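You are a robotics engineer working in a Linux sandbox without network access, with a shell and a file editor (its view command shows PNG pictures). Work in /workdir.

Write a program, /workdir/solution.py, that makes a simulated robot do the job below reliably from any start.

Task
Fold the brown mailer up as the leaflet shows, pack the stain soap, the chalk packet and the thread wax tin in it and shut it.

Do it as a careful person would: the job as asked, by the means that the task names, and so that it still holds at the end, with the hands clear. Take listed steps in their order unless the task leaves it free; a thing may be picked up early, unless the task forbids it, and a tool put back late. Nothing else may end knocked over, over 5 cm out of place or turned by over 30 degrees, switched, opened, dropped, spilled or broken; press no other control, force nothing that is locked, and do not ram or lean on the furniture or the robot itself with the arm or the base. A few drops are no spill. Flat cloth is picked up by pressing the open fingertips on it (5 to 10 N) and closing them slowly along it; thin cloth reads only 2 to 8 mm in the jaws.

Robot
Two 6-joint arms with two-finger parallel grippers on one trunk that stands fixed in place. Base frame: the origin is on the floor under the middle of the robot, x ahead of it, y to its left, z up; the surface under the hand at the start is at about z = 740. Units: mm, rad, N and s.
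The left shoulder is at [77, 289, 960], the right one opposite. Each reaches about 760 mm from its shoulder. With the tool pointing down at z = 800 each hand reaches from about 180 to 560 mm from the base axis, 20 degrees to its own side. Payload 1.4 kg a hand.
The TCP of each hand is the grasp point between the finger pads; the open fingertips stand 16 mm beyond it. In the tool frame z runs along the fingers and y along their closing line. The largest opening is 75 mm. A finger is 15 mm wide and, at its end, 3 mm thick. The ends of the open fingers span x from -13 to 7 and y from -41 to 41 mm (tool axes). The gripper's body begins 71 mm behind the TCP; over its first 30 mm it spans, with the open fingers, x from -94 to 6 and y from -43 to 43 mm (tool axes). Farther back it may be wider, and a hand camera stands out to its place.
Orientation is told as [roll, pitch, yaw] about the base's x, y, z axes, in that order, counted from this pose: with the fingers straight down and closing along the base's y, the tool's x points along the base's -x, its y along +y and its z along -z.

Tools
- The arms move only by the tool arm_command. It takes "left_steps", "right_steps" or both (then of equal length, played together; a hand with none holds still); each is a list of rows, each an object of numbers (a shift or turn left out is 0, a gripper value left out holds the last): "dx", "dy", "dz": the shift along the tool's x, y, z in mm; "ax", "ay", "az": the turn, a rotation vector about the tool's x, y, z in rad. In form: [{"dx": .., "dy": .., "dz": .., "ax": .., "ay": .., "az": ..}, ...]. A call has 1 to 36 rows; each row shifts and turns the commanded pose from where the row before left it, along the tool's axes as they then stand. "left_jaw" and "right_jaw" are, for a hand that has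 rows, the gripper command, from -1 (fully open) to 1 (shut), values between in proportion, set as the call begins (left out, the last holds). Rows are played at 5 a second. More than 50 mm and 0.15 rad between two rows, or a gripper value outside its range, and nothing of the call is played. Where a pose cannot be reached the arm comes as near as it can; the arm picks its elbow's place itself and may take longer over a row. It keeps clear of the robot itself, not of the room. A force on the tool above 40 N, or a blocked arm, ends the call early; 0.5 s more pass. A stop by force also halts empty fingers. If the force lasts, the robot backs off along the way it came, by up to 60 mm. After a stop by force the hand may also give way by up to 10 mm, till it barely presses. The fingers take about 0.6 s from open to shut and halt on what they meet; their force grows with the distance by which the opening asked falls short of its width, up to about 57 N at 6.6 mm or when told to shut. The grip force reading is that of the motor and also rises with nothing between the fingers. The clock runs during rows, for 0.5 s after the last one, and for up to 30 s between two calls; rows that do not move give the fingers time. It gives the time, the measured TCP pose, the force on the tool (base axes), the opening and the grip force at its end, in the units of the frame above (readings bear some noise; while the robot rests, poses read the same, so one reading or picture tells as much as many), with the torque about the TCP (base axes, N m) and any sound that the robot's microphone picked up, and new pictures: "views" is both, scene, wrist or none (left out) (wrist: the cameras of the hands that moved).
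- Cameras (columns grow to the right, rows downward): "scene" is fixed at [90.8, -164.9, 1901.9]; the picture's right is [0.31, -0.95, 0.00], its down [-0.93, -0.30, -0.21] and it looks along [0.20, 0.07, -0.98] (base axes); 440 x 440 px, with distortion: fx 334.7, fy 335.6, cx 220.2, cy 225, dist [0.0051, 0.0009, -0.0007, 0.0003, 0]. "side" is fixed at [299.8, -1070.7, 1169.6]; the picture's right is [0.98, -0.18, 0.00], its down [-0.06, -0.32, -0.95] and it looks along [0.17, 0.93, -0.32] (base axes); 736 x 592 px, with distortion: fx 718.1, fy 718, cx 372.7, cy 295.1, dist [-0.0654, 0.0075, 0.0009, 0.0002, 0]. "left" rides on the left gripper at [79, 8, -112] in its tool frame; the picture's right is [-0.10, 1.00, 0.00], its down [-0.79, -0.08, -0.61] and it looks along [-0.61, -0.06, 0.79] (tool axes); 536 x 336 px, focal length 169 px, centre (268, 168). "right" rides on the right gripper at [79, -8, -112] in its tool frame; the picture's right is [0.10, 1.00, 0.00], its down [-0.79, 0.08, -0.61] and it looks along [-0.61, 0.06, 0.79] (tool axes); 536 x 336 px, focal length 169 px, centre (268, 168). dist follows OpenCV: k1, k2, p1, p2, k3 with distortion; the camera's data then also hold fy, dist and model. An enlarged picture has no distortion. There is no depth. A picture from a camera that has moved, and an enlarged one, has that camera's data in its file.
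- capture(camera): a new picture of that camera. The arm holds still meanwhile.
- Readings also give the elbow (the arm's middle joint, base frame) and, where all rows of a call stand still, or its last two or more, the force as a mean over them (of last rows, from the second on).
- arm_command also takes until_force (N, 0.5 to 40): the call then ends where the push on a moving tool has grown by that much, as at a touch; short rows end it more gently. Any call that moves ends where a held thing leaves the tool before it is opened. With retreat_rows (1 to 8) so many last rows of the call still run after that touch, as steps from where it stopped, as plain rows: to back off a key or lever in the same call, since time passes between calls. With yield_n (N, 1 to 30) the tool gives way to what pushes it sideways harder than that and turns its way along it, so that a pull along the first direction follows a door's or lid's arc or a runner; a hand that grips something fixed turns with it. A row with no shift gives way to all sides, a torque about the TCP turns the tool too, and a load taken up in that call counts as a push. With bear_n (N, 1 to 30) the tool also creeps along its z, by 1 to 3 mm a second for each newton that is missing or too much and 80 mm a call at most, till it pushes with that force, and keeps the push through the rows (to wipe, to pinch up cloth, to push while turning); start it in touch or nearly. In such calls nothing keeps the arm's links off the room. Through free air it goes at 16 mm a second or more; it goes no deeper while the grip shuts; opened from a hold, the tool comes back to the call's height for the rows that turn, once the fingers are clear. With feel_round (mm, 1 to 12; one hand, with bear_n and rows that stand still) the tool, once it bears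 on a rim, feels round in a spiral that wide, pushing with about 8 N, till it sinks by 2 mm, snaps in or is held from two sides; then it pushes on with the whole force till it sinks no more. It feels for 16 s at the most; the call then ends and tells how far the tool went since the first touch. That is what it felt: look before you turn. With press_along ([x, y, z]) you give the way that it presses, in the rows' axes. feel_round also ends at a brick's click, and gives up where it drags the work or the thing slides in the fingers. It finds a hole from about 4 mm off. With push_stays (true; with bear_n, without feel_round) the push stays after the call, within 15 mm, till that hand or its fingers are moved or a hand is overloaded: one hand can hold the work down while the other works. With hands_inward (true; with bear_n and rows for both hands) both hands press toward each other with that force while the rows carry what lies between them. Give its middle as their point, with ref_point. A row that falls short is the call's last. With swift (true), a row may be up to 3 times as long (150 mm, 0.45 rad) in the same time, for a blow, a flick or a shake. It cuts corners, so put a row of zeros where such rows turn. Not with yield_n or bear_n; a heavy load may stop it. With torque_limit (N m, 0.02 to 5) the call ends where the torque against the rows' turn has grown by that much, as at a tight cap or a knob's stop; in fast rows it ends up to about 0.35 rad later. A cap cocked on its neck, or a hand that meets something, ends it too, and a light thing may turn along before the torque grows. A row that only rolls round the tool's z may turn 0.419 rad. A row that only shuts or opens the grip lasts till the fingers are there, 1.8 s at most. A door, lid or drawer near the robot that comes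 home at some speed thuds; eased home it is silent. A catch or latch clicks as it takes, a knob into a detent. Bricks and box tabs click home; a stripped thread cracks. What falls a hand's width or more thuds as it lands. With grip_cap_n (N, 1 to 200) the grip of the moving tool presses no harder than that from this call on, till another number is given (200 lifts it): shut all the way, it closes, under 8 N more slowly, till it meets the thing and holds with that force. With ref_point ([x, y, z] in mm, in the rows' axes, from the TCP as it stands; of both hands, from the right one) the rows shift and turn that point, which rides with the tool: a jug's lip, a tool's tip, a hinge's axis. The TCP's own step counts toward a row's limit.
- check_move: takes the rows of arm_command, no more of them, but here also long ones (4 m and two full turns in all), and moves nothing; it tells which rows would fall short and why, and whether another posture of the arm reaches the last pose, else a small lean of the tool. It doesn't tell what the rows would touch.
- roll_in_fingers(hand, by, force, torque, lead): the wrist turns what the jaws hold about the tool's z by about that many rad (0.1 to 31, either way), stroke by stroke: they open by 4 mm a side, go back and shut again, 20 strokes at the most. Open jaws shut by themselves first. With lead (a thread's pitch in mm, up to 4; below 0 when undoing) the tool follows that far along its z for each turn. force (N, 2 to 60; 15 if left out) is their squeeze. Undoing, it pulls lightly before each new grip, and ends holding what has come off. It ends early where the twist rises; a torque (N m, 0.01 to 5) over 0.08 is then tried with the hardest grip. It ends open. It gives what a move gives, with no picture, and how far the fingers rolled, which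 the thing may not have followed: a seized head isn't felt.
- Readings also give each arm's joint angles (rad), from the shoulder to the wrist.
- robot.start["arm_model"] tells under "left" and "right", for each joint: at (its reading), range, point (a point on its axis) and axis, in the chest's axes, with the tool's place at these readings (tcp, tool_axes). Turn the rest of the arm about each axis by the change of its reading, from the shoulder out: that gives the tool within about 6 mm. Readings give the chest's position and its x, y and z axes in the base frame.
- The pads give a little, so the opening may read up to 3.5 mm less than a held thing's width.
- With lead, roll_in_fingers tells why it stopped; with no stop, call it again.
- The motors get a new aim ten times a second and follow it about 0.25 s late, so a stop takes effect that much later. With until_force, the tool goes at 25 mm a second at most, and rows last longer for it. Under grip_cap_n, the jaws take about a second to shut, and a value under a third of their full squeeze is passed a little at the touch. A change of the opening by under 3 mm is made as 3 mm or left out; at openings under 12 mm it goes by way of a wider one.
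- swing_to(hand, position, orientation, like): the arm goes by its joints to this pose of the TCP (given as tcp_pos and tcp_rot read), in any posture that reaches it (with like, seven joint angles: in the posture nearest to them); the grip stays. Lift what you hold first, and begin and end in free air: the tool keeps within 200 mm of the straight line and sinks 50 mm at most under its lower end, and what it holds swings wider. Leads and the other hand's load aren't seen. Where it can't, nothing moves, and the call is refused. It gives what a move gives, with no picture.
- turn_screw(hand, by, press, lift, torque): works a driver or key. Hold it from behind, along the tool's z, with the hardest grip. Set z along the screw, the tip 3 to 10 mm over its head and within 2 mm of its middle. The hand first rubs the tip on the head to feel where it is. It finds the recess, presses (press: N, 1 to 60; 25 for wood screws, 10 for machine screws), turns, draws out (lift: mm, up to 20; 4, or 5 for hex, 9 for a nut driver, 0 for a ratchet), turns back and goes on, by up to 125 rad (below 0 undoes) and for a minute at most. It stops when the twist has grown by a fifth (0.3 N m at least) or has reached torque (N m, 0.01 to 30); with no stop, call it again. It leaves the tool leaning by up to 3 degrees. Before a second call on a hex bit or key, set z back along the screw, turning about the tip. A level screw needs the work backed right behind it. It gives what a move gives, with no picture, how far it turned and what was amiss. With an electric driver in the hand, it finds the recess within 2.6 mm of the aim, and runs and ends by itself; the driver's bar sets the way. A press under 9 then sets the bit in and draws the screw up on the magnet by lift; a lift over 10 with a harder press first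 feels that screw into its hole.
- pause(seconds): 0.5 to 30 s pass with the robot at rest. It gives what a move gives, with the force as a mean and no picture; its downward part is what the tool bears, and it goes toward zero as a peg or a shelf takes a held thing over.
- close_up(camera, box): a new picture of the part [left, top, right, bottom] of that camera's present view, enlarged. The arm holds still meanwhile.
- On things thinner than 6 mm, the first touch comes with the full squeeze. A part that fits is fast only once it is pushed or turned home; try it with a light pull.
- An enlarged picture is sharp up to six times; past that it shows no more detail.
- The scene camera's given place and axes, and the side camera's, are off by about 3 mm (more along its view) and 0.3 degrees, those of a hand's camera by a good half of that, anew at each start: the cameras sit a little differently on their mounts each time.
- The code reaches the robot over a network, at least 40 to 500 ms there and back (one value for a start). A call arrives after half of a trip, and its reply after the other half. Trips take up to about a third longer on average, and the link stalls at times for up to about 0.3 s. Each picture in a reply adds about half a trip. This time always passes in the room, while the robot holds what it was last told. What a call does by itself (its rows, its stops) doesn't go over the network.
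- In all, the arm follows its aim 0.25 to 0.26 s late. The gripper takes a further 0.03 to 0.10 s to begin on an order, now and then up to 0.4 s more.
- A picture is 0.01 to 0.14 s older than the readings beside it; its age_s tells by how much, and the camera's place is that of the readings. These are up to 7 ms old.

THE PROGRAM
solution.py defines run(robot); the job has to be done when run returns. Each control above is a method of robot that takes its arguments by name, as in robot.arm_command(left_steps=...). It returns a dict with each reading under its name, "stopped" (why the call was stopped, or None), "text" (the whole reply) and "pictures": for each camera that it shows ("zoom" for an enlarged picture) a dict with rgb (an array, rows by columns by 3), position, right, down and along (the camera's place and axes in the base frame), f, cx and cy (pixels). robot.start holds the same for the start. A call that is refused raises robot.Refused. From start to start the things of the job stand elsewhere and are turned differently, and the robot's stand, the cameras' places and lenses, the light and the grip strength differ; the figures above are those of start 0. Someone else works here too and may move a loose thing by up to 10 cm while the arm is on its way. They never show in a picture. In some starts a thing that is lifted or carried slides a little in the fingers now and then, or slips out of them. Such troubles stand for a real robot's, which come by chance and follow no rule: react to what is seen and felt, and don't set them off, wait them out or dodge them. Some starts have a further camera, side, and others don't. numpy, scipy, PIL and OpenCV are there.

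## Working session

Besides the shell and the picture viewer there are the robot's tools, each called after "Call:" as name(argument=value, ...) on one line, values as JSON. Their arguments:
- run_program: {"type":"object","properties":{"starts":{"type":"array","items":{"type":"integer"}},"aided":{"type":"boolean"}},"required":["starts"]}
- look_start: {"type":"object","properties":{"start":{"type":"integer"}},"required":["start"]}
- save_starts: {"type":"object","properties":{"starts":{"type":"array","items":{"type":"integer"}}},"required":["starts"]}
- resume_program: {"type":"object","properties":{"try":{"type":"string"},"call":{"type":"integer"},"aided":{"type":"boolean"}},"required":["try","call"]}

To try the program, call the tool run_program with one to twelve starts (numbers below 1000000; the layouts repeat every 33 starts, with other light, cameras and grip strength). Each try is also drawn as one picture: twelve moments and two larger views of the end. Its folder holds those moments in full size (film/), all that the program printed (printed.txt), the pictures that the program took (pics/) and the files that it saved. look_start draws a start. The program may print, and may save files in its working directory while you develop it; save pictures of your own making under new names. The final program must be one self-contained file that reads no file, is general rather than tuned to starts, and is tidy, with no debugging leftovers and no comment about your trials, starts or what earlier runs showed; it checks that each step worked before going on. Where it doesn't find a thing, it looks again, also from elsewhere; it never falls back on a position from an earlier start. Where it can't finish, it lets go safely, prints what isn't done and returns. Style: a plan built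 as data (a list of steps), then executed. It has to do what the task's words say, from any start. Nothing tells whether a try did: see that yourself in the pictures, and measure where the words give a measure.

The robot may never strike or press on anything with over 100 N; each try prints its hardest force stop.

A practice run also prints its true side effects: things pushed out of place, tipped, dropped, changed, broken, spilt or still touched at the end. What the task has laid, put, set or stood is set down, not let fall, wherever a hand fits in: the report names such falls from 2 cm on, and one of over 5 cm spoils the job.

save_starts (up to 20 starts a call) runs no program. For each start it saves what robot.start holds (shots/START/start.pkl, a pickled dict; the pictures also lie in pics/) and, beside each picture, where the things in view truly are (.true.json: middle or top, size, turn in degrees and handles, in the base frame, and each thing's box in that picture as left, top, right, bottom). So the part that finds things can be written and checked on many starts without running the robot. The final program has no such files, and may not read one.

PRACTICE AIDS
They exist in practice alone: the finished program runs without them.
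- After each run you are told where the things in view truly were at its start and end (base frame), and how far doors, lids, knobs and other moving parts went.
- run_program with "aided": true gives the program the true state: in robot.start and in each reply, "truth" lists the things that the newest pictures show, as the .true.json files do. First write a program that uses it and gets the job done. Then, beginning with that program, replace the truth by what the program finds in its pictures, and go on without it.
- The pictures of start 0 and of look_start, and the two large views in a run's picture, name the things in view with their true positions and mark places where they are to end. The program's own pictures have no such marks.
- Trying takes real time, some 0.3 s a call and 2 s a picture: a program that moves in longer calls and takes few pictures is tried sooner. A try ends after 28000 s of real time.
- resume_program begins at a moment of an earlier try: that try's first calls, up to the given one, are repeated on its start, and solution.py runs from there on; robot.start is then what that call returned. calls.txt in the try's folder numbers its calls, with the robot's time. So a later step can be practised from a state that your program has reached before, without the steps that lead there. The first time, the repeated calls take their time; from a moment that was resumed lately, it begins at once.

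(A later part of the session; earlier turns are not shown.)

```bash
cd /workdir && cat lg.sh && cat exp/dev.py
```

```text
#!/bin/bash
# lg.sh [run]: the newest log, shortened
cd /workdir; R=${1:-$(ls -dt runs/*/ | head -1)}; echo $R; sed -E -e 's/\| box/|/' -e 's/tilt 0 //' -e 's/ felt.*w / w /' -e 's/the commanded pose is now the measured one//' -e 's/ [LR][fb]e=(89|9[01])( |\([0-9]*\) )/ /g;s/ [LR][fb]e=(89|9[01]) / /g' -e 's/ [LR](outer|top|inner)=(8[6-9]|9[0-4])(\([0-9]*\))?//g' -e "${TIPS:-/^ *[0-9]* [a-z_]*:[0-9]* [lr] tip /d}" -e '/stopped in row [0-9]* \(.* hand\): the held thing left the tool; .\]/{/heard/!d}' ${NOITEM:+-e 's/ soap\(.*//'} $R/log.txt | cut -c1-${W:-190} | tail -${N:-100}

# ---- development harness
import pickle, base64, zlib, traceback, time as _time
np.set_printoptions(precision=1, suppress=True, linewidth=220)
_SNAP=[0]; TAG=['']
def log(*a):
    open('log.txt','a').write(' '.join(f'{x:.1f}' if isinstance(x,(float,np.floating)) else str(x) for x in a)+'\n')
class Counted:
    def __init__(s,robot,n=0): s._r=robot; s.n=n; s.start=robot.start; s.Refused=robot.Refused; s.last=robot.start; s.pic=robot.start; s.T={}
    def __getattr__(s,name):
        f=getattr(s._r,name)
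        def g(**kw):
            if name=='pause' and HOLDS: where(WORK[0],*HANDS); truth(WORK[0],'hold',side=False)
            r=f(**kw); s.n+=1; s.last=r
            if 'time' in r: s.lastmove=r
            if r.get('pictures'): s.pic=r; s.T.update(things(r))
            extra=[f'{k}: {v}' for k,v in r.items() if not any(w in k for w in ('stops so far','tcp','force','torque','grip_','joint','elbow','chest','time','text','stopped','truth','pictures','taken'))]
            if r.get('stopped'): extra.append(r['stopped'])
            if extra and name!='check_move': log('   note',s.n,extra)
            return r
        return g
SHORT=lambda n:n.replace("brown mailer ","").replace('left ','L').replace('right ','R').replace(' wall','').replace('wall ','').replace('lid wing','wing').replace('front ear','fe').replace('back ear','be').replace(' flap','')
ORDER='floor front back Lfe Rfe Lbe Rbe Louter Ltop Linner Router Rtop Rinner lid Lwing Rwing tuck'.split()
LONG={SHORT(n):n for n in PANELS}
def angles_of(T):
    A={SHORT(n):t['now'] for n,t in T.items() if 'now' in t}
    m=T.get('brown mailer')
    if m: A['floor']=m['tilt']
    if m and m['tilt']<3:
        P={SHORT(n):t for n,t in T.items()}; frame=on_table(*m['centre'][:2],m['yaw'])
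        for wall,k in (('back',1),('front',-1)):
            for e,sx in (('L',-1),('R',1)):
                n=e+wall[0]+'e'
                if wall not in A and n in P:
                    c=frame.inverse()(P[n]['centre']); G=np.arange(0,170,2.)
                    A[wall]=G[np.argmin([np.linalg.norm((panel_poses(Pose(),{wall:g,LONG[n]:A[n]})[LONG[n]]((sx*128.7,k*96.6,1.5))-c)[1:]) for g in G])]
    return A
def snap(tag,rgb):
    cv2.imwrite(f's{_SNAP[0]:03d}_{tag.replace(" ","_")}.jpg',rgb[:,:,::-1]); _SNAP[0]+=1
def report(work,tag,T):
    A=angles_of(T); m=T.get('brown mailer'); out=''
    if m:
        out='box %.0f %.0f %.0f tilt %d'%(*m['centre'][:2],m['yaw'],m['tilt'])
        if work.box: out+=' err %.1f %.1f %.1f'%(*((work.box*work.panel('floor')).p[:2]-m['centre'][:2]),wrap(work.box.yaw-m['yaw']))
    items=[]
    for it in ITEMS:
        if it.name in T and work.box and np.abs(work.box.inverse()(T[it.name]['centre'])[:2]).max()<130:
            t=T[it.name]; fr=on_table(*m['centre'][:2],m['yaw']) if m else work.box
            items.append('%s(%.0f %.0f %.0f y%.0f t%d)'%(it.name.split()[-1],*fr.inverse()(t['centre']),wrap(t['yaw']-fr.yaw),t['tilt']))
    log(f'[{work.body.robot.n}] {tag}:',' '.join(f'{k}={A[k]:.0f}'+(f'({work.shape[LONG[k]]:.0f})' if abs(A[k]-work.shape[LONG[k]])>3.5 else '') for k in ORDER if k in A and (abs(A[k])>1.5 or work.shape[LONG[k]])),'|',out,*items)
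    return A
def things(r): return {t['name']:t for t in r.get('truth',[])}
def side_picture(work,tag,point=None,size=460):
    b=work.body
    if 'side' not in work.sidecam: return {}
    v=View(work.sidecam['side']);m=work.box((0,20,70)) if point is None else point;u=v.project(m);k=size/2*v.focal[0]/v.pose.inverse()(m)[2]
    H,W=v.rgb.shape[:2];k=min(k,H/1.6-1);u=np.clip(u,[k,k*.8],[W-k,H-k*.8])
    r=b.robot.close_up(camera='side',box=[int(u[0]-k),int(u[1]-k*.8),int(u[0]+k),int(u[1]+k*.8)])
    snap(tag,r['pictures']['zoom']['rgb']); return things(r)
def truth(work,tag='',side=True,scene=True):
    T={}
    if scene or 'side' not in work.sidecam: v=work.body.view('scene',work.box(cuboid((-230,-120,0),(230,200,0)))); T=things(work.body.robot.pic); snap(tag,v.rgb)
    if side: T.update(side_picture(work,tag))
    return report(work,tag,T)
def keep(work,tag,views,T,before=None):
    pickle.dump(dict(tag=tag,views=[dict(png=cv2.imencode('.png',v.rgb)[1],focal=v.focal,centre=v.centre,dist=v.dist,p=v.pose.p,r=v.pose.r) for v in views],before=before,box=work.box and (work.box.p,work.box.yaw),shape=dict(work.shape),truth=T,angles={LONG[k]:v for k,v in angles_of(T).items()}),open(f'look_{work.body.robot.n:04d}.pkl','wb'))
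def where(work,*hands,tag=''):
    for h in hands:
        a=work.arms[h];p=a.pose()
        log('   ',tag,h[0],'tip',work.box.inverse()(p.p),'miss',work.box.r.T@(p.p-a.goal.p),'read',-work.box.r.T@a.force,'felt','w',a.width)
_look=Work.look
def strip(views,h=330): return np.hstack([cv2.resize(v.rgb,(v.rgb.shape[1]*h//v.rgb.shape[0],h),interpolation=cv2.INTER_AREA) for v in views])
def look(self,*loose,**k):
    r=self.body.robot; r.T={}; before=(self.box.p,self.box.yaw,dict(self.shape),loose); self.views=[]
    try: return _look(self,*loose,**k)
    finally:
        if self.views:
            T=r.T; snap(TAG[0],strip(self.views))
            if SIDE and self.shape['front']: T.update(side_picture(self,TAG[0]))
            keep(self,TAG[0],self.views,T,before); A=report(self,TAG[0],T)
            if FEED: self.shape.update({LONG[k]:v for k,v in A.items() if LONG[k] in loose})
Work.look=look
FEED=False
_find=find_item
def find_item(view,item,*a,**k):
    p=_find(view,item,*a,**k); r=WORK[0].body.robot; t=things(r.pic).get(item.name); cam=list(r.pic['pictures'])[0]
    log(f'    [{r.n}] {cam} {item.name}:',None if p is None else '%.0f %.0f %.0f'%(*p.p[:2],p.yaw),'' if not t else 'true %.0f %.0f %.0f y%.0f t%d'%(*t['centre'],t['yaw'],t['tilt']))
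    if cam in HANDS: keep(WORK[0],'wrist '+item.name,[view],things(r.pic))
    return p
WORK=[None]
def enc(o):
    if isinstance(o,Item): return ('@item',o.name)
    if isinstance(o,Counted): return None
    if isinstance(o,list) and o and isinstance(o[0],View): return []
    if isinstance(o,TableMap): return ('@obj','TableMap',dict(cell=o.cell,low=o.low))
    if isinstance(o,(Work,Body,Arm,Pose,View,Table)): return ('@obj',type(o).__name__,enc(o.__dict__))
    if isinstance(o,dict): return {enc(k):enc(v) for k,v in o.items()}
    if isinstance(o,(list,tuple)): return type(o)(enc(v) for v in o)
    if isinstance(o,np.ndarray) and o.ndim==3 and o.size>1e5: return ('@zeros',o.shape,str(o.dtype))
    if isinstance(o,np.ndarray) and o.size>5e4: return ('@half',np.minimum(o,255).astype(np.uint8))
    return o
def dec(o):
    if isinstance(o,tuple) and o and isinstance(o[0],str) and o[0][:1]=='@':
        if o[0]=='@obj': c=globals()[o[1]];x=c.__new__(c);x.__dict__.update(dec(o[2]));return x
        if o[0]=='@zeros': return np.zeros(o[1],o[2])
        if o[0]=='@half': return o[1].astype(float)
        if o[0]=='@item': return next(i for i in ITEMS if i.name==o[1])
    if isinstance(o,dict): return {dec(k):dec(v) for k,v in o.items()}
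    if isinstance(o,(list,tuple)): return type(o)(dec(v) for v in o)
    return o
def checkpoint(work,name,nxt):
    pickle.dump((work.body.robot.n,nxt,enc(work)),open(f'ck_{name}.pkl','wb'))
def short_name(entry): return entry[1].__name__+''.join('_'+(a.name.split()[-1] if isinstance(a,Item) else a[0] if isinstance(a,str) else str(len(a))) for a in entry[2])
def steps(work,first,last=None,retry=True):
    names=[short_name(e) for e in PLAN]
    a=names.index(first) if first else 0; b=names.index(last)+1 if last else len(PLAN)
    for i in range(a,b):
        TAG[0]=names[i]
        if getattr(work,'again',0): work.again=False; amiss(work,PLAN[i])
        checkpoint(work,names[i],names[i])
        if retry:
            if not attempt(work,PLAN[i]): log('GAVE UP at',names[i]); return False
        else: PLAN[i][1](work,*PLAN[i][2])
    checkpoint(work,names[b] if b<len(PLAN) else 'end',names[b] if b<len(PLAN) else None)
    log('END calls',work.body.robot.n); return True
_let_go=Work.let_go
def let_go(self):
    log(f'[{self.body.robot.n}] TROUBLE in',TAG[0],':',traceback.format_exc().strip().split('\n')[-1],'@',[f'{f.name}:{f.lineno}' for f in traceback.extract_tb(sys.exc_info()[2])][1:])
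    if self.box: where(self,*HANDS); truth(self,'trouble')
    COUNT[TAG[0]]=COUNT.get(TAG[0],0)+1
    if STOP is True or isinstance(STOP,str) and TAG[0].startswith(STOP) or STOP and STOP==COUNT[TAG[0]]: raise SystemExit
    _let_go(self)
    self.again=True; checkpoint(self,f'{TAG[0]}_{COUNT[TAG[0]]}',TAG[0]); self.again=False
COUNT={}
Work.let_go=let_go
import sys
HOLDS=False; SIDE=False; STOP=False
def run(robot):
    nxt=None
    if STATES:
        t,STATE=min(STATES,key=lambda s:abs(s[0]-robot.start['time'])); assert abs(t-robot.start['time'])<1.5,(t,robot.start['time'])
        n,nxt,e=pickle.loads(zlib.decompress(base64.b64decode(STATE))); work=dec(e); work.body.robot=Counted(robot,n); work.arms=work.body.arms
        work.body.__dict__.setdefault('clicks',0); work.__dict__.setdefault('curled',set()); work.__dict__.setdefault('laden',set()); work.__dict__.setdefault('latched',{h for h in HANDS if work.shape[h+' outer']>80})
    else:
        work=Work(Counted(robot)); work.sidecam={k:v for k,v in robot.start['pictures'].items() if k=='side'}
    WORK[0]=work
    try: experiment(work,nxt)
    except SystemExit: pass
    except Exception:
        log(traceback.format_exc())
        if work.box: where(work,*HANDS); truth(work,'crash')
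TRACE=None; LOC={}
_play=Body.play
def play(self,commands,*a,**k):
    _play(self,commands,*a,**k)
    w=WORK[0]; f=sys._getframe(1)
    while f.f_code.co_name in ('play','play2','drive','move','follow','travel','grip'): f=f.f_back
    if TRACE and w.box and sys._getframe(1).f_code.co_name!='play':
        LOC.clear(); LOC.update(f.f_locals)
        mode=TRACE(f.f_code.co_name,f.f_lineno,self.robot.n)
        if mode: where(w,*commands,tag=f'{self.robot.n} {f.f_code.co_name}:{f.f_lineno}')
        if mode and mode>1: truth(w,f'{f.f_code.co_name}{f.f_lineno}',side=mode>2,scene=mode!=3)
        if mode==5:
            for h in commands: snap('wrist',self.view(h).rgb)
Body.play=play
def line(text,nth=0):
    return [i+1 for i,l in enumerate(SOURCE.split('\n')) if text in l][nth]
```

```bash
cd /workdir && grep -n -i "chalk\|Trouble" runs/132_start109/printed.txt | cut -c1-260 | head -80; ls runs/132_start109 | head -50
```

```text
1:Trouble at 'clear the table round the blank': the chalk packet is not between the fingers.
2:Trouble at 'slide the blank within reach': an arm was stopped in row 15 (left hand): the force on the tool passed its limit at 40 N (the readings are from after the stop).
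3:Trouble at 'fold the left ears in': the left front ear stands at 74 degrees.
4:Trouble at 'pack the chalk packet': the chalk packet is not between the fingers.
calls.txt
ck_calibrate_l_5.pkl
ck_calibrate_l_7.pkl
ck_calibrate_r_5.pkl
ck_calibrate_r_7.pkl
ck_clear_lane.pkl
ck_clear_table.pkl
ck_clear_table_1.pkl
ck_crease_back.pkl
ck_crease_front.pkl
ck_end.pkl
ck_fold_back.pkl
ck_fold_ears_l.pkl
ck_fold_ears_l_1.pkl
ck_fold_ears_r.pkl
ck_fold_front.pkl
ck_fold_wing_l.pkl
ck_fold_wing_r.pkl
ck_pack_packet.pkl
ck_pack_packet_1.pkl
ck_pack_soap.pkl
ck_pack_tin.pkl
ck_roll_side_l.pkl
ck_roll_side_r.pkl
ck_shut_lid_r.pkl
ck_slide_blank.pkl
ck_slide_blank_1.pkl
ck_survey.pkl
film
film.png
log.txt
look_0023.pkl
look_0041.pkl
look_0043.pkl
look_0057.pkl
look_0059.pkl
look_0075.pkl
look_0078.pkl
look_0092.pkl
look_0096.pkl
look_0108.pkl
look_0116.pkl
look_0124.pkl
look_0133.pkl
look_0144.pkl
look_0165.pkl
look_0183.pkl
look_0209.pkl
look_0230.pkl
look_0248.pkl
```

```bash
cd /workdir && grep -n -i "chalk\|packet\|Trouble\|note" runs/132_start109/log.txt | grep -v " tip " | cut -c1-330 | head -70
```

```text
2:    [5] zoom chalk packet: 468 260 180 true 461 257 748 y-2 t0
8:    [59] left chalk packet: 467 257 178 true 461 257 748 y-2 t0
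9:   note 67 ['stopped in row 1 (left hand): the held thing left the tool; the commanded pose is now the measured one']
10:[68] TROUBLE in clear_table : <run_path>.Failed: the chalk packet is not between the fingers @ ['clear_table:1406', 'set_aside:1393', 'carry:1330', 'check_held:1320']
13:[70] trouble:  | box 356 -152 -81 tilt 0 err 4.5 0.7 0.0
15:    [76] scene chalk packet: 468 258 180 true 460 255 748 y-3 t0
16:    [78] left chalk packet: 467 256 177 true 460 255 748 y-3 t0
17:    [92] left chalk packet: 456 366 10 true 447 364 748 y10 t0
19:   note 99 ['stopped in row 15 (left hand): the force on the tool passed its limit at 40 N (the readings are from after the stop); the commanded pose is now the measured one']
20:[99] TROUBLE in slide_blank : <run_path>.Failed: an arm was stopped in row 15 (left hand): the force on the tool passed its limit at 40 N (the readings are from after the stop) @ ['slide_blank:1232', 'slide_stroke:1221', 'move:851', 'drive:821', 'play:2113', 'play:799']
23:[101] trouble:  | box 383 -99 -62 tilt 0 err -22.6 -52.3 -19.0
143:[360] TROUBLE in fold_ears_l : <run_path>.Failed: the left front ear stands at 74 degrees @ []
146:[362] trouble: front=72 back=70 Lfe=73 Rfe=89 Lbe=95 Rbe=91 | box 388 0 -89 tilt 0 err 4.5 0.4 0.1
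196:   note 437 ['heard: click, click']
229:   note 492 ['heard: click, click', 'stopped in row 7 (left hand): the held thing left the tool; the commanded pose is now the measured one']
236:    [538] left chalk packet: 454 365 10 true 447 364 748 y10 t0
237:   note 548 ['stopped in row 10 (left hand): the held thing left the tool; the commanded pose is now the measured one']
238:[549] TROUBLE in pack_packet : <run_path>.Failed: the chalk packet is not between the fingers @ ['pack:1430', 'carry:1330', 'check_held:1320']
241:[551] trouble: front=89 back=90 Lfe=90 Rfe=90 Louter=90 Ltop=91 Linner=88 Router=90 Rtop=91 Rinner=89 lid=0 | box 387 7 -88 tilt 0 err 3.7 0.6 -0.1 soap(-55 1 12 y-90 t0) packet(-55 -30 29 y89 t0)
242:[558] pack_packet: front=90 back=90 Lfe=90 Rfe=90 Lbe=90 Louter=90 Ltop=91 Linner=88 Router=90 Rtop=91 | box 387 7 -88 tilt 0 err 3.6 0.6 -0.1 soap(-55 1 12 y-90 t0) packet(-55 -30 29 y89 t0)
243:    [559] scene chalk packet: 367 67 90 true 355 61 769 y1 t0
246:[591] pack_tin: front=90 Lfe=90 Rfe=90 Louter=90 Ltop=91 Linner=88 Router=90 Rtop=91 Rinner=89 | box 387 7 -88 tilt 0 err 3.6 0.6 -0.1 soap(-55 1 12 y-90 t0) packet(-55 -30 29 y89 t0) tin(55 17 11 y-22 t0)
247:[594] clear_lane: front=90 Lfe=90 Rfe=90 Louter=90 Ltop=91 Linner=88 Router=90 Rtop=91 Rinner=89 | box 387 7 -88 tilt 0 err 3.6 0.6 -0.1 soap(-55 1 12 y-90 t0) packet(-55 -30 29 y89 t0) tin(55 17 11 y-22 t0)
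251:    [594] zoom chalk packet: 364 70 180 true 355 61 769 y1 t0
252:    [594] zoom chalk packet: None true 355 61 769 y1 t0
253:    [594] zoom chalk packet: 375 88 86 true 355 61 769 y1 t0
262:[616] clear_lane: front=90 Lfe=90 Rfe=90 Louter=90 Ltop=91 Linner=88 Router=90 Rtop=91 Rinner=89 | box 387 7 -88 tilt 0 err 3.9 1.2 -0.2 soap(-55 3 12 y-90 t0) packet(-54 -25 29 y89 t0) tin(54 17 11 y-22 t0)
266:    [616] zoom chalk packet: 369 68 180 true 360 60 769 y1 t0
267:    [616] zoom chalk packet: None true 360 60 769 y1 t0
268:    [616] zoom chalk packet: 380 87 90 true 360 60 769 y1 t0
272:[655] fold_wing_r: front=90 Lfe=90 Rfe=90 Louter=90 Ltop=91 Linner=88 Router=90 Rtop=90 Rinner=89 Rwing=90 | box 386 8 -88 tilt 0 err 3.8 1.0 -0.2 soap(-54 3 12 y-90 t0) packet(-53 -25 29 y89 t0) tin(55 17 11 y-22 t0)
273:[694] fold_wing_l: front=90 Lfe=90 Rfe=90 Louter=90 Ltop=91 Linner=88 Router=90 Rtop=90 Rinner=89 Lwing=90 Rwing=90 | box 382 6 -89 tilt 0 err 4.3 1.6 0.2 soap(-55 3 12 y-89 t0) packet(-53 -25 29 y90 t0) tin(53 18 11 y-21 t0)
279:[744] shut_lid_r: front=90 back=92 Lfe=90 Rfe=90 Lbe=90 Louter=90 Ltop=91 Linner=88 Router=90 Rtop=90 Rinner=90 Lwing=90 Rwing=90 | box 382 6 -89 tilt 0 err 4.0 0.5 0.3 soap(-54 3 12 y-89 t0) packet(-52 -25 29 y90 t0) tin(54 18 11 y-21 t0)
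```

```bash
cd /workdir && grep -n -i "soap\|Trouble\|note" runs/132_start116/log.txt | grep -v " tip " | cut -c1-300 | head -70
```

```text
1:    [5] zoom stain soap: 643 534 91 true 641 537 749 y-88 t0
6:    [43] left stain soap: 647 541 93 true 641 537 749 y-88 t0
9:    [61] left stain soap: 642 536 92 true 641 537 749 y-88 t0
10:    [70] scene stain soap: None true 540 498 763 y-88 t90
11:    [71] left stain soap: None true 540 498 763 y-88 t90
12:    [72] right stain soap: None true 540 498 763 y-88 t90
13:    [76] scene stain soap: None true 540 498 763 y-88 t90
14:    [77] left stain soap: None true 540 498 763 y-88 t90
15:    [78] right stain soap: None true 540 498 763 y-88 t90
16:    [82] scene stain soap: None true 540 498 763 y-88 t90
17:    [83] left stain soap: 558 512 93 true 540 498 763 y-88 t90
174:   note 419 ['heard: click, click']
178:[435] TROUBLE in roll_side_l : <run_path>.Failed: the front wall is not between the fingers @ ['roll_side:1744', 'pinch_front:1086', 'pinch:1074']
181:[437] trouble: front=90 back=89 Lfe=89 Rfe=90 Rbe=90 Router=90 Rtop=89 Rinner=90 lid=0(-8) | box 429 33 -87 tilt 0 err -35.3 -32.0 -2.0
240:   note 535 ['heard: click, click']
244:    [548] left stain soap: None true 540 498 763 y-88 t90
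245:    [552] scene stain soap: None true 540 498 763 y-88 t90
246:    [553] left stain soap: None true 540 498 763 y-88 t90
247:    [554] right stain soap: None true 540 498 763 y-88 t90
248:    [558] scene stain soap: None true 540 498 763 y-88 t90
249:    [559] left stain soap: None true 540 498 763 y-88 t90
250:    [560] right stain soap: None true 540 498 763 y-88 t90
251:    [564] scene stain soap: None true 540 498 763 y-88 t90
252:    [565] left stain soap: 558 511 92 true 540 498 763 y-88 t90
253:    [569] left stain soap: None true 540 498 763 y-88 t90
254:    [573] scene stain soap: None true 540 498 763 y-88 t90
255:    [574] left stain soap: None true 540 498 763 y-88 t90
256:    [575] right stain soap: None true 540 498 763 y-88 t90
257:    [579] scene stain soap: None true 540 498 763 y-88 t90
258:    [580] left stain soap: None true 540 498 763 y-88 t90
259:    [581] right stain soap: None true 540 498 763 y-88 t90
260:    [585] scene stain soap: None true 540 498 763 y-88 t90
261:    [586] left stain soap: 558 509 93 true 540 498 763 y-88 t90
262:    [590] left stain soap: None true 540 498 763 y-88 t90
263:    [594] scene stain soap: None true 540 498 763 y-88 t90
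264:    [595] left stain soap: None true 540 498 763 y-88 t90
265:    [596] right stain soap: None true 540 498 763 y-88 t90
266:    [600] scene stain soap: None true 540 498 763 y-88 t90
267:    [601] left stain soap: None true 540 498 763 y-88 t90
268:    [602] right stain soap: None true 540 498 763 y-88 t90
269:    [606] scene stain soap: None true 540 498 763 y-88 t90
270:    [607] left stain soap: 559 512 91 true 540 498 763 y-88 t90
271:    [611] left stain soap: None true 540 498 763 y-88 t90
272:[611] TROUBLE in pack_soap : <run_path>.Failed: the stain soap is not where a hand can take it @ ['pack:1423']
275:[613] trouble: front=89 back=90 Rfe=90 Rbe=90 Router=90 Rtop=88 Rinner=92 lid=-0 | box 419 2 -93 tilt 0 err 2.8 -3.0 0.6
276:[622] pack_soap: front=88 Lfe=90 Rfe=90 Louter=90 Ltop=94(90) Linner=86(90) Router=90 Rtop=88 Rinner=92 | box 419 2 -93 tilt 0 err 3.0 -2.9 0.5
277:    [623] scene stain soap: None true 540 498 763 y-88 t90
278:    [624] left stain soap: None true 540 498 763 y-88 t90
279:    [625] right stain soap: None true 540 498 763 y-88 t90
280:    [629] scene stain soap: None true 540 498 763 y-88 t90
281:    [630] left stain soap: None true 540 498 763 y-88 t90
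282:    [631] right stain soap: None true 540 498 763 y-88 t90
283:    [635] scene stain soap: None true 540 498 763 y-88 t90
284:    [636] left stain soap: None true 540 498 763 y-88 t90
285:    [637] right stain soap: None true 540 498 763 y-88 t90
286:    [641] scene stain soap: None true 540 498 763 y-88 t90
287:    [642] left stain soap: 558 492 93 true 540 498 763 y-88 t90
288:    [646] left stain soap: None true 540 498 763 y-88 t90
289:    [650] scene stain soap: None true 540 498 763 y-88 t90
290:    [651] left stain soap: None true 540 498 763 y-88 t90
291:    [652] right stain soap: None true 540 498 763 y-88 t90
292:    [656] scene stain soap: None true 540 498 763 y-88 t90
293:    [657] left stain soap: None true 540 498 763 y-88 t90
294:    [658] right stain soap: None true 540 498 763 y-88 t90
295:    [662] scene stain soap: None true 540 498 763 y-88 t90
296:    [663] left stain soap: 558 511 92 true 540 498 763 y-88 t90
297:    [667] left stain soap: None true 540 498 763 y-88 t90
298:    [671] scene stain soap: None true 540 498 763 y-88 t90
299:    [672] left stain soap: None true 540 498 763 y-88 t90
300:    [673] right stain soap: None true 540 498 763 y-88 t90
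```

```bash
cd /workdir && grep -H -B1 "TROUBLE.*\(soap\|packet\|tin\) is not between" runs/1[0-3]*/log.txt | cut -c1-250 | sed -e 's/; the commanded pose is now the measured one//' -e 's/<run_path>.Failed: //' | grep -v '^--' | tail -90
```

```text
runs/100_start12/log.txt-   note 48 ['stopped in row 1 (left hand): the held thing left the tool']
runs/100_start12/log.txt:[49] TROUBLE in clear_table : the stain soap is not between the fingers @ ['clear_table:1344', 'set_aside:1331', 'carry:1274', 'check_held:1268']
runs/111_start5/log.txt-   note 79 ['stopped in row 1 (left hand): the held thing left the tool']
runs/111_start5/log.txt:[80] TROUBLE in clear_table : the chalk packet is not between the fingers @ ['clear_table:1351', 'set_aside:1338', 'carry:1280', 'check_held:1270']
runs/111_start9/log.txt-   note 61 ['stopped in row 5 (left hand): the held thing left the tool']
runs/111_start9/log.txt:[62] TROUBLE in clear_table : the stain soap is not between the fingers @ ['clear_table:1351', 'set_aside:1338', 'carry:1280', 'check_held:1270']
runs/118_start10/log.txt-   note 51 ['stopped in row 1 (left hand): the held thing left the tool']
runs/118_start10/log.txt:[52] TROUBLE in clear_table : the stain soap is not between the fingers @ ['clear_table:1365', 'set_aside:1352', 'carry:1294', 'check_held:1284']
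runs/118_start12/log.txt-    [595] right thread wax tin: 517 -336 90 true 523 -338 748 y-7 t0
runs/118_start12/log.txt:[601] TROUBLE in pack_tin : the thread wax tin is not between the fingers @ ['pack:1379', 'pick:1277', 'check_held:1284']
runs/118_start15/log.txt-   note 51 ['stopped in row 5 (left hand): the held thing left the tool']
runs/118_start15/log.txt:[52] TROUBLE in clear_table : the stain soap is not between the fingers @ ['clear_table:1365', 'set_aside:1352', 'carry:1294', 'check_held:1284']
runs/118_start18/log.txt-   note 542 ['stopped in row 1 (right hand): the held thing left the tool']
runs/118_start18/log.txt:[543] TROUBLE in pack_tin : the thread wax tin is not between the fingers @ ['pack:1389', 'carry:1294', 'check_held:1284']
runs/118_start5/log.txt-   note 69 ['stopped in row 1 (right hand): the held thing left the tool']
runs/118_start5/log.txt:[70] TROUBLE in clear_table : the thread wax tin is not between the fingers @ ['clear_table:1365', 'set_aside:1352', 'carry:1294', 'check_held:1284']
runs/118_start5/log.txt-    [81] right thread wax tin: 323 -316 90 true 331 -318 748 y-89 t0
runs/118_start5/log.txt:[87] TROUBLE in clear_table : the thread wax tin is not between the fingers @ ['clear_table:1365', 'set_aside:1348', 'pick:1277', 'check_held:1284']
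runs/118_start9/log.txt-   note 557 ['stopped in row 1 (right hand): the held thing left the tool']
runs/118_start9/log.txt:[558] TROUBLE in pack_tin : the thread wax tin is not between the fingers @ ['pack:1389', 'carry:1294', 'check_held:1284']
runs/120_start34/log.txt-    [61] right thread wax tin: 207 -462 90 true 214 -458 748 y87 t0
runs/120_start34/log.txt:[67] TROUBLE in clear_table : the thread wax tin is not between the fingers @ ['clear_table:1372', 'set_aside:1355', 'pick:1284', 'check_held:1291']
runs/120_start35/log.txt-   note 470 ['stopped in row 1 (left hand): the held thing left the tool']
runs/120_start35/log.txt:[471] TROUBLE in pack_soap : the stain soap is not between the fingers @ ['pack:1396', 'carry:1301', 'check_held:1291']
runs/120_start36/log.txt-    [43] left chalk packet: 446 292 34 true 447 302 748 y-146 t0
runs/120_start36/log.txt:[49] TROUBLE in clear_table : the chalk packet is not between the fingers @ ['clear_table:1372', 'set_aside:1355', 'pick:1284', 'check_held:1291']
runs/120_start40/log.txt-   note 557 ['stopped in row 6 (left hand): the held thing left the tool']
runs/120_start40/log.txt:[558] TROUBLE in pack_packet : the chalk packet is not between the fingers @ ['pack:1396', 'carry:1301', 'check_held:1291']
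runs/120_start40/log.txt-   note 606 ['stopped in row 6 (right hand): the held thing left the tool']
runs/120_start40/log.txt:[607] TROUBLE in pack_tin : the thread wax tin is not between the fingers @ ['pack:1396', 'carry:1301', 'check_held:1291']
runs/122_start42/log.txt-    [545] right thread wax tin: 587 -414 90 true 598 -419 748 y142 t0
runs/122_start42/log.txt:[551] TROUBLE in pack_tin : the thread wax tin is not between the fingers @ ['pack:1401', 'pick:1294', 'check_held:1301']
runs/122_start47/log.txt-   note 511 ['stopped in row 6 (left hand): the held thing left the tool']
runs/122_start47/log.txt:[512] TROUBLE in pack_soap : the stain soap is not between the fingers @ ['pack:1411', 'carry:1311', 'check_held:1301']
runs/122_start50/log.txt-    [526] right thread wax tin: 675 -254 180 true 687 -256 748 y53 t0
runs/122_start50/log.txt:[532] TROUBLE in pack_tin : the thread wax tin is not between the fingers @ ['pack:1401', 'pick:1294', 'check_held:1301']
runs/122_start51/log.txt-    [570] right thread wax tin: 379 -441 90 true 377 -443 748 y-175 t0
runs/122_start51/log.txt:[576] TROUBLE in pack_tin : the thread wax tin is not between the fingers @ ['pack:1401', 'pick:1294', 'check_held:1301']
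runs/122_start67/log.txt-    [504] left stain soap: 379 435 21 true 386 437 749 y-158 t0
runs/122_start67/log.txt:[510] TROUBLE in pack_soap : the stain soap is not between the fingers @ ['pack:1401', 'pick:1294', 'check_held:1301']
runs/124_start71/log.txt-    [79] left chalk packet: 417 382 39 true 417 389 748 y-141 t0
runs/124_start71/log.txt:[85] TROUBLE in clear_table : the chalk packet is not between the fingers @ ['clear_table:1387', 'set_aside:1370', 'pick:1294', 'check_held:1301']
runs/124_start73/log.txt-   note 96 ['stopped in row 7 (left hand): the held thing left the tool']
runs/124_start73/log.txt:[97] TROUBLE in clear_table : the chalk packet is not between the fingers @ ['clear_table:1387', 'set_aside:1374', 'carry:1311', 'check_held:1301']
runs/124_start74/log.txt-    [43] left chalk packet: 413 343 90 true 407 336 748 y89 t0
runs/124_start74/log.txt:[49] TROUBLE in clear_table : the chalk packet is not between the fingers @ ['clear_table:1387', 'set_aside:1370', 'pick:1294', 'check_held:1301']
runs/126_start100/log.txt-    [580] left chalk packet: 497 423 16 true 491 414 748 y16 t0
runs/126_start100/log.txt:[586] TROUBLE in pack_packet : the chalk packet is not between the fingers @ ['action:2114', 'pack:1406', 'pick:1299', 'check_held:1306']
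runs/126_start78/log.txt-    [604] left chalk packet: 527 394 11 true 529 395 748 y11 t0
runs/126_start78/log.txt:[610] TROUBLE in pack_packet : the chalk packet is not between the fingers @ ['pack:1406', 'pick:1299', 'check_held:1306']
runs/126_start84/log.txt-    [530] left chalk packet: 331 418 74 true 321 420 748 y-106 t0
runs/126_start84/log.txt:[536] TROUBLE in pack_packet : the chalk packet is not between the fingers @ ['pack:1406', 'pick:1299', 'check_held:1306']
runs/132_start102/log.txt-    [59] left stain soap: 454 205 148 true 460 206 749 y148 t0
runs/132_start102/log.txt:[65] TROUBLE in clear_table : the stain soap is not between the fingers @ ['clear_table:1406', 'set_aside:1389', 'pick:1313', 'check_held:1320']
runs/132_start104/log.txt-    [61] right thread wax tin: 329 -316 90 true 330 -319 748 y-90 t0
runs/132_start104/log.txt:[67] TROUBLE in clear_table : the thread wax tin is not between the fingers @ ['clear_table:1406', 'set_aside:1389', 'pick:1313', 'check_held:1320']
runs/132_start105/log.txt-    [43] left stain soap: 400 323 48 true 403 330 749 y48 t0
runs/132_start105/log.txt:[49] TROUBLE in clear_table : the stain soap is not between the fingers @ ['clear_table:1406', 'set_aside:1389', 'pick:1313', 'check_held:1320']
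runs/132_start108/log.txt-    [43] left chalk packet: 390 318 165 true 386 314 748 y-15 t0
runs/132_start108/log.txt:[49] TROUBLE in clear_table : the chalk packet is not between the fingers @ ['clear_table:1406', 'set_aside:1389', 'pick:1313', 'check_held:1320']
runs/132_start109/log.txt-   note 67 ['stopped in row 1 (left hand): the held thing left the tool']
runs/132_start109/log.txt:[68] TROUBLE in clear_table : the chalk packet is not between the fingers @ ['clear_table:1406', 'set_aside:1393', 'carry:1330', 'check_held:1320']
runs/132_start109/log.txt-   note 548 ['stopped in row 10 (left hand): the held thing left the tool']
runs/132_start109/log.txt:[549] TROUBLE in pack_packet : the chalk packet is not between the fingers @ ['pack:1430', 'carry:1330', 'check_held:1320']
```

```bash
cd /workdir && sed -n 536,552p runs/132_start109/calls.txt | cut -c1-250; sed -n 58,70p runs/132_start109/calls.txt | cut -c1-250; ls runs/132_start109/s0* | head -60; ls runs/132_start116/s0* | head -20
```

```text
536 1080.2 s close_up
537 1084.6 s arm_command
538 1084.8 s capture
539 1086.7 s arm_command
540 1088.0 s arm_command
541 1089.2 s arm_command
542 1090.1 s arm_command
543 1091.0 s arm_command
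544 1094.3 s arm_command
545 1095.5 s arm_command
546 1097.9 s arm_command
547 1099.4 s arm_command
548 1103.2 s arm_command
549 1104.3 s arm_command
550 1104.5 s close_up
551 1104.8 s close_up
552 1107.1 s arm_command
58 114.9 s arm_command
59 115.1 s capture
60 117.0 s arm_command
61 118.3 s arm_command
62 119.4 s arm_command
63 120.6 s arm_command
64 121.5 s arm_command
65 124.6 s arm_command
66 125.8 s arm_command
67 126.8 s arm_command
68 128.9 s arm_command
69 129.1 s close_up
70 129.5 s close_up
runs/132_start109/s000_calibrate_l_7.jpg
runs/132_start109/s001_calibrate_r_7.jpg
runs/132_start109/s002_trouble.jpg
runs/132_start109/s003_trouble.jpg
runs/132_start109/s004_clear_table.jpg
runs/132_start109/s005_clear_table.jpg
runs/132_start109/s006_trouble.jpg
runs/132_start109/s007_trouble.jpg
runs/132_start109/s008_slide_blank.jpg
runs/132_start109/s009_slide_blank.jpg
runs/132_start109/s010_slide_blank.jpg
runs/132_start109/s011_calibrate_l_5.jpg
runs/132_start109/s012_calibrate_r_5.jpg
runs/132_start109/s013_hold.jpg
runs/132_start109/s014_crease_back.jpg
runs/132_start109/s015_hold.jpg
runs/132_start109/s016_crease_front.jpg
runs/132_start109/s017_hold.jpg
runs/132_start109/s018_fold_front.jpg
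runs/132_start109/s019_hold.jpg
runs/132_start109/s020_fold_back.jpg
runs/132_start109/s021_fold_ears_r.jpg
runs/132_start109/s022_hold.jpg
runs/132_start109/s023_hold.jpg
runs/132_start109/s024_fold_ears_r.jpg
runs/132_start109/s025_hold.jpg
runs/132_start109/s026_hold.jpg
runs/132_start109/s027_fold_ears_l.jpg
runs/132_start109/s028_trouble.jpg
runs/132_start109/s029_trouble.jpg
runs/132_start109/s030_fold_ears_l.jpg
runs/132_start109/s031_hold.jpg
runs/132_start109/s032_fold_ears_l.jpg
runs/132_start109/s033_roll_side_r.jpg
runs/132_start109/s034_roll_side_l.jpg
runs/132_start109/s035_pack_soap.jpg
runs/132_start109/s036_trouble.jpg
runs/132_start109/s037_trouble.jpg
runs/132_start109/s038_pack_packet.jpg
runs/132_start109/s039_pack_tin.jpg
runs/132_start109/s040_clear_lane.jpg
runs/132_start109/s041_clear_lane.jpg
runs/132_start109/s042_fold_wing_r.jpg
runs/132_start109/s043_fold_wing_l.jpg
runs/132_start109/s044_shut_lid_r.jpg
runs/132_start116/s000_calibrate_l_7.jpg
runs/132_start116/s001_calibrate_r_7.jpg
runs/132_start116/s002_clear_table.jpg
runs/132_start116/s003_slide_blank.jpg
runs/132_start116/s004_slide_blank.jpg
runs/132_start116/s005_slide_blank.jpg
runs/132_start116/s006_slide_blank.jpg
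runs/132_start116/s007_slide_blank.jpg
runs/132_start116/s008_slide_blank.jpg
runs/132_start116/s009_calibrate_l_5.jpg
runs/132_start116/s010_calibrate_r_5.jpg
runs/132_start116/s011_hold.jpg
runs/132_start116/s012_crease_back.jpg
runs/132_start116/s013_hold.jpg
runs/132_start116/s014_crease_front.jpg
runs/132_start116/s015_hold.jpg
runs/132_start116/s016_fold_front.jpg
runs/132_start116/s017_hold.jpg
runs/132_start116/s018_fold_back.jpg
runs/132_start116/s019_fold_ears_r.jpg
```

```bash
cd /workdir && sed -n 1,24p runs/132_start116/log.txt | cut -c1-200; sed -n 56,72p runs/132_start116/calls.txt; ls runs/132_start116/pics | sed -n 15,40p; ls runs/132_start116/ck*
```

```text
    [5] zoom stain soap: 643 534 91 true 641 537 749 y-88 t0
    [5] zoom chalk packet: 556 519 43 true 556 517 748 y42 t0
    [5] zoom thread wax tin: 689 -257 45 true 687 -256 748 y53 t0
[23] calibrate_l_7:  | box 551 210 65 tilt 0 err 1.9 -3.3 0.7
[41] calibrate_r_7:  | box 551 210 65 tilt 0 err 1.9 -3.3 0.7
    [43] left stain soap: 647 541 93 true 641 537 749 y-88 t0
    [45] left chalk packet: 560 520 43 true 556 517 748 y42 t0
    [59] left chalk packet: 435 542 32 true 430 541 748 y33 t0
    [61] left stain soap: 642 536 92 true 641 537 749 y-88 t0
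    [70] scene stain soap: None true 540 498 763 y-88 t90
    [71] left stain soap: None true 540 498 763 y-88 t90
    [72] right stain soap: None true 540 498 763 y-88 t90
    [76] scene stain soap: None true 540 498 763 y-88 t90
    [77] left stain soap: None true 540 498 763 y-88 t90
    [78] right stain soap: None true 540 498 763 y-88 t90
    [82] scene stain soap: None true 540 498 763 y-88 t90
    [83] left stain soap: 558 512 93 true 540 498 763 y-88 t90
[87] clear_table:  | box 551 210 65 tilt 0 err 1.9 -3.3 0.7
[96] slide_blank:  | box 554 112 39 tilt 0 err 2.7 -3.1 0.3
[105] slide_blank:  | box 491 -13 -3 tilt 0 err 2.9 -3.1 0.2
[113] slide_blank:  | box 456 -31 -17 tilt 0 err 3.1 -3.6 0.3
[121] slide_blank:  | box 440 -22 -23 tilt 0 err 3.2 -3.5 0.2
[129] slide_blank:  | box 422 -21 -26 tilt 0 err 3.8 -3.5 0.2
[137] slide_blank:  | box 417 -18 -30 tilt 0 err 3.2 -4.0 0.3
56 105.4 s arm_command
57 107.1 s arm_command
58 109.1 s arm_command
59 109.2 s capture
60 114.3 s arm_command
61 114.5 s capture
62 116.4 s arm_command
63 117.6 s arm_command
64 118.6 s arm_command
65 122.7 s arm_command
66 124.9 s arm_command
67 130.0 s arm_command
68 130.8 s swing_to
69 131.6 s swing_to
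70 131.7 s capture
71 132.1 s capture
72 132.3 s capture
011_left.json
011_left.png
013_left.json
013_left.png
016_left.json
016_left.png
018_left.json
018_left.png
021_left.json
021_left.png
023_left.json
023_left.png
028_zoom.json
028_zoom.png
030_right.json
030_right.png
033_right.json
033_right.png
036_right.json
036_right.png
039_right.json
039_right.png
041_right.json
041_right.png
044_right.json
044_right.png
runs/132_start116/ck_calibrate_l_5.pkl
runs/132_start116/ck_calibrate_l_7.pkl
runs/132_start116/ck_calibrate_r_5.pkl
runs/132_start116/ck_calibrate_r_7.pkl
runs/132_start116/ck_clear_table.pkl
runs/132_start116/ck_crease_back.pkl
runs/132_start116/ck_crease_front.pkl
runs/132_start116/ck_fold_back.pkl
runs/132_start116/ck_fold_ears_l.pkl
runs/132_start116/ck_fold_ears_r.pkl
runs/132_start116/ck_fold_front.pkl
runs/132_start116/ck_pack_soap.pkl
runs/132_start116/ck_pack_soap_1.pkl
runs/132_start116/ck_pack_soap_2.pkl
runs/132_start116/ck_pack_soap_3.pkl
runs/132_start116/ck_pack_soap_4.pkl
runs/132_start116/ck_pack_soap_5.pkl
runs/132_start116/ck_pack_soap_6.pkl
runs/132_start116/ck_roll_side_l.pkl
runs/132_start116/ck_roll_side_l_1.pkl
runs/132_start116/ck_roll_side_r.pkl
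runs/132_start116/ck_slide_blank.pkl
runs/132_start116/ck_survey.pkl
```

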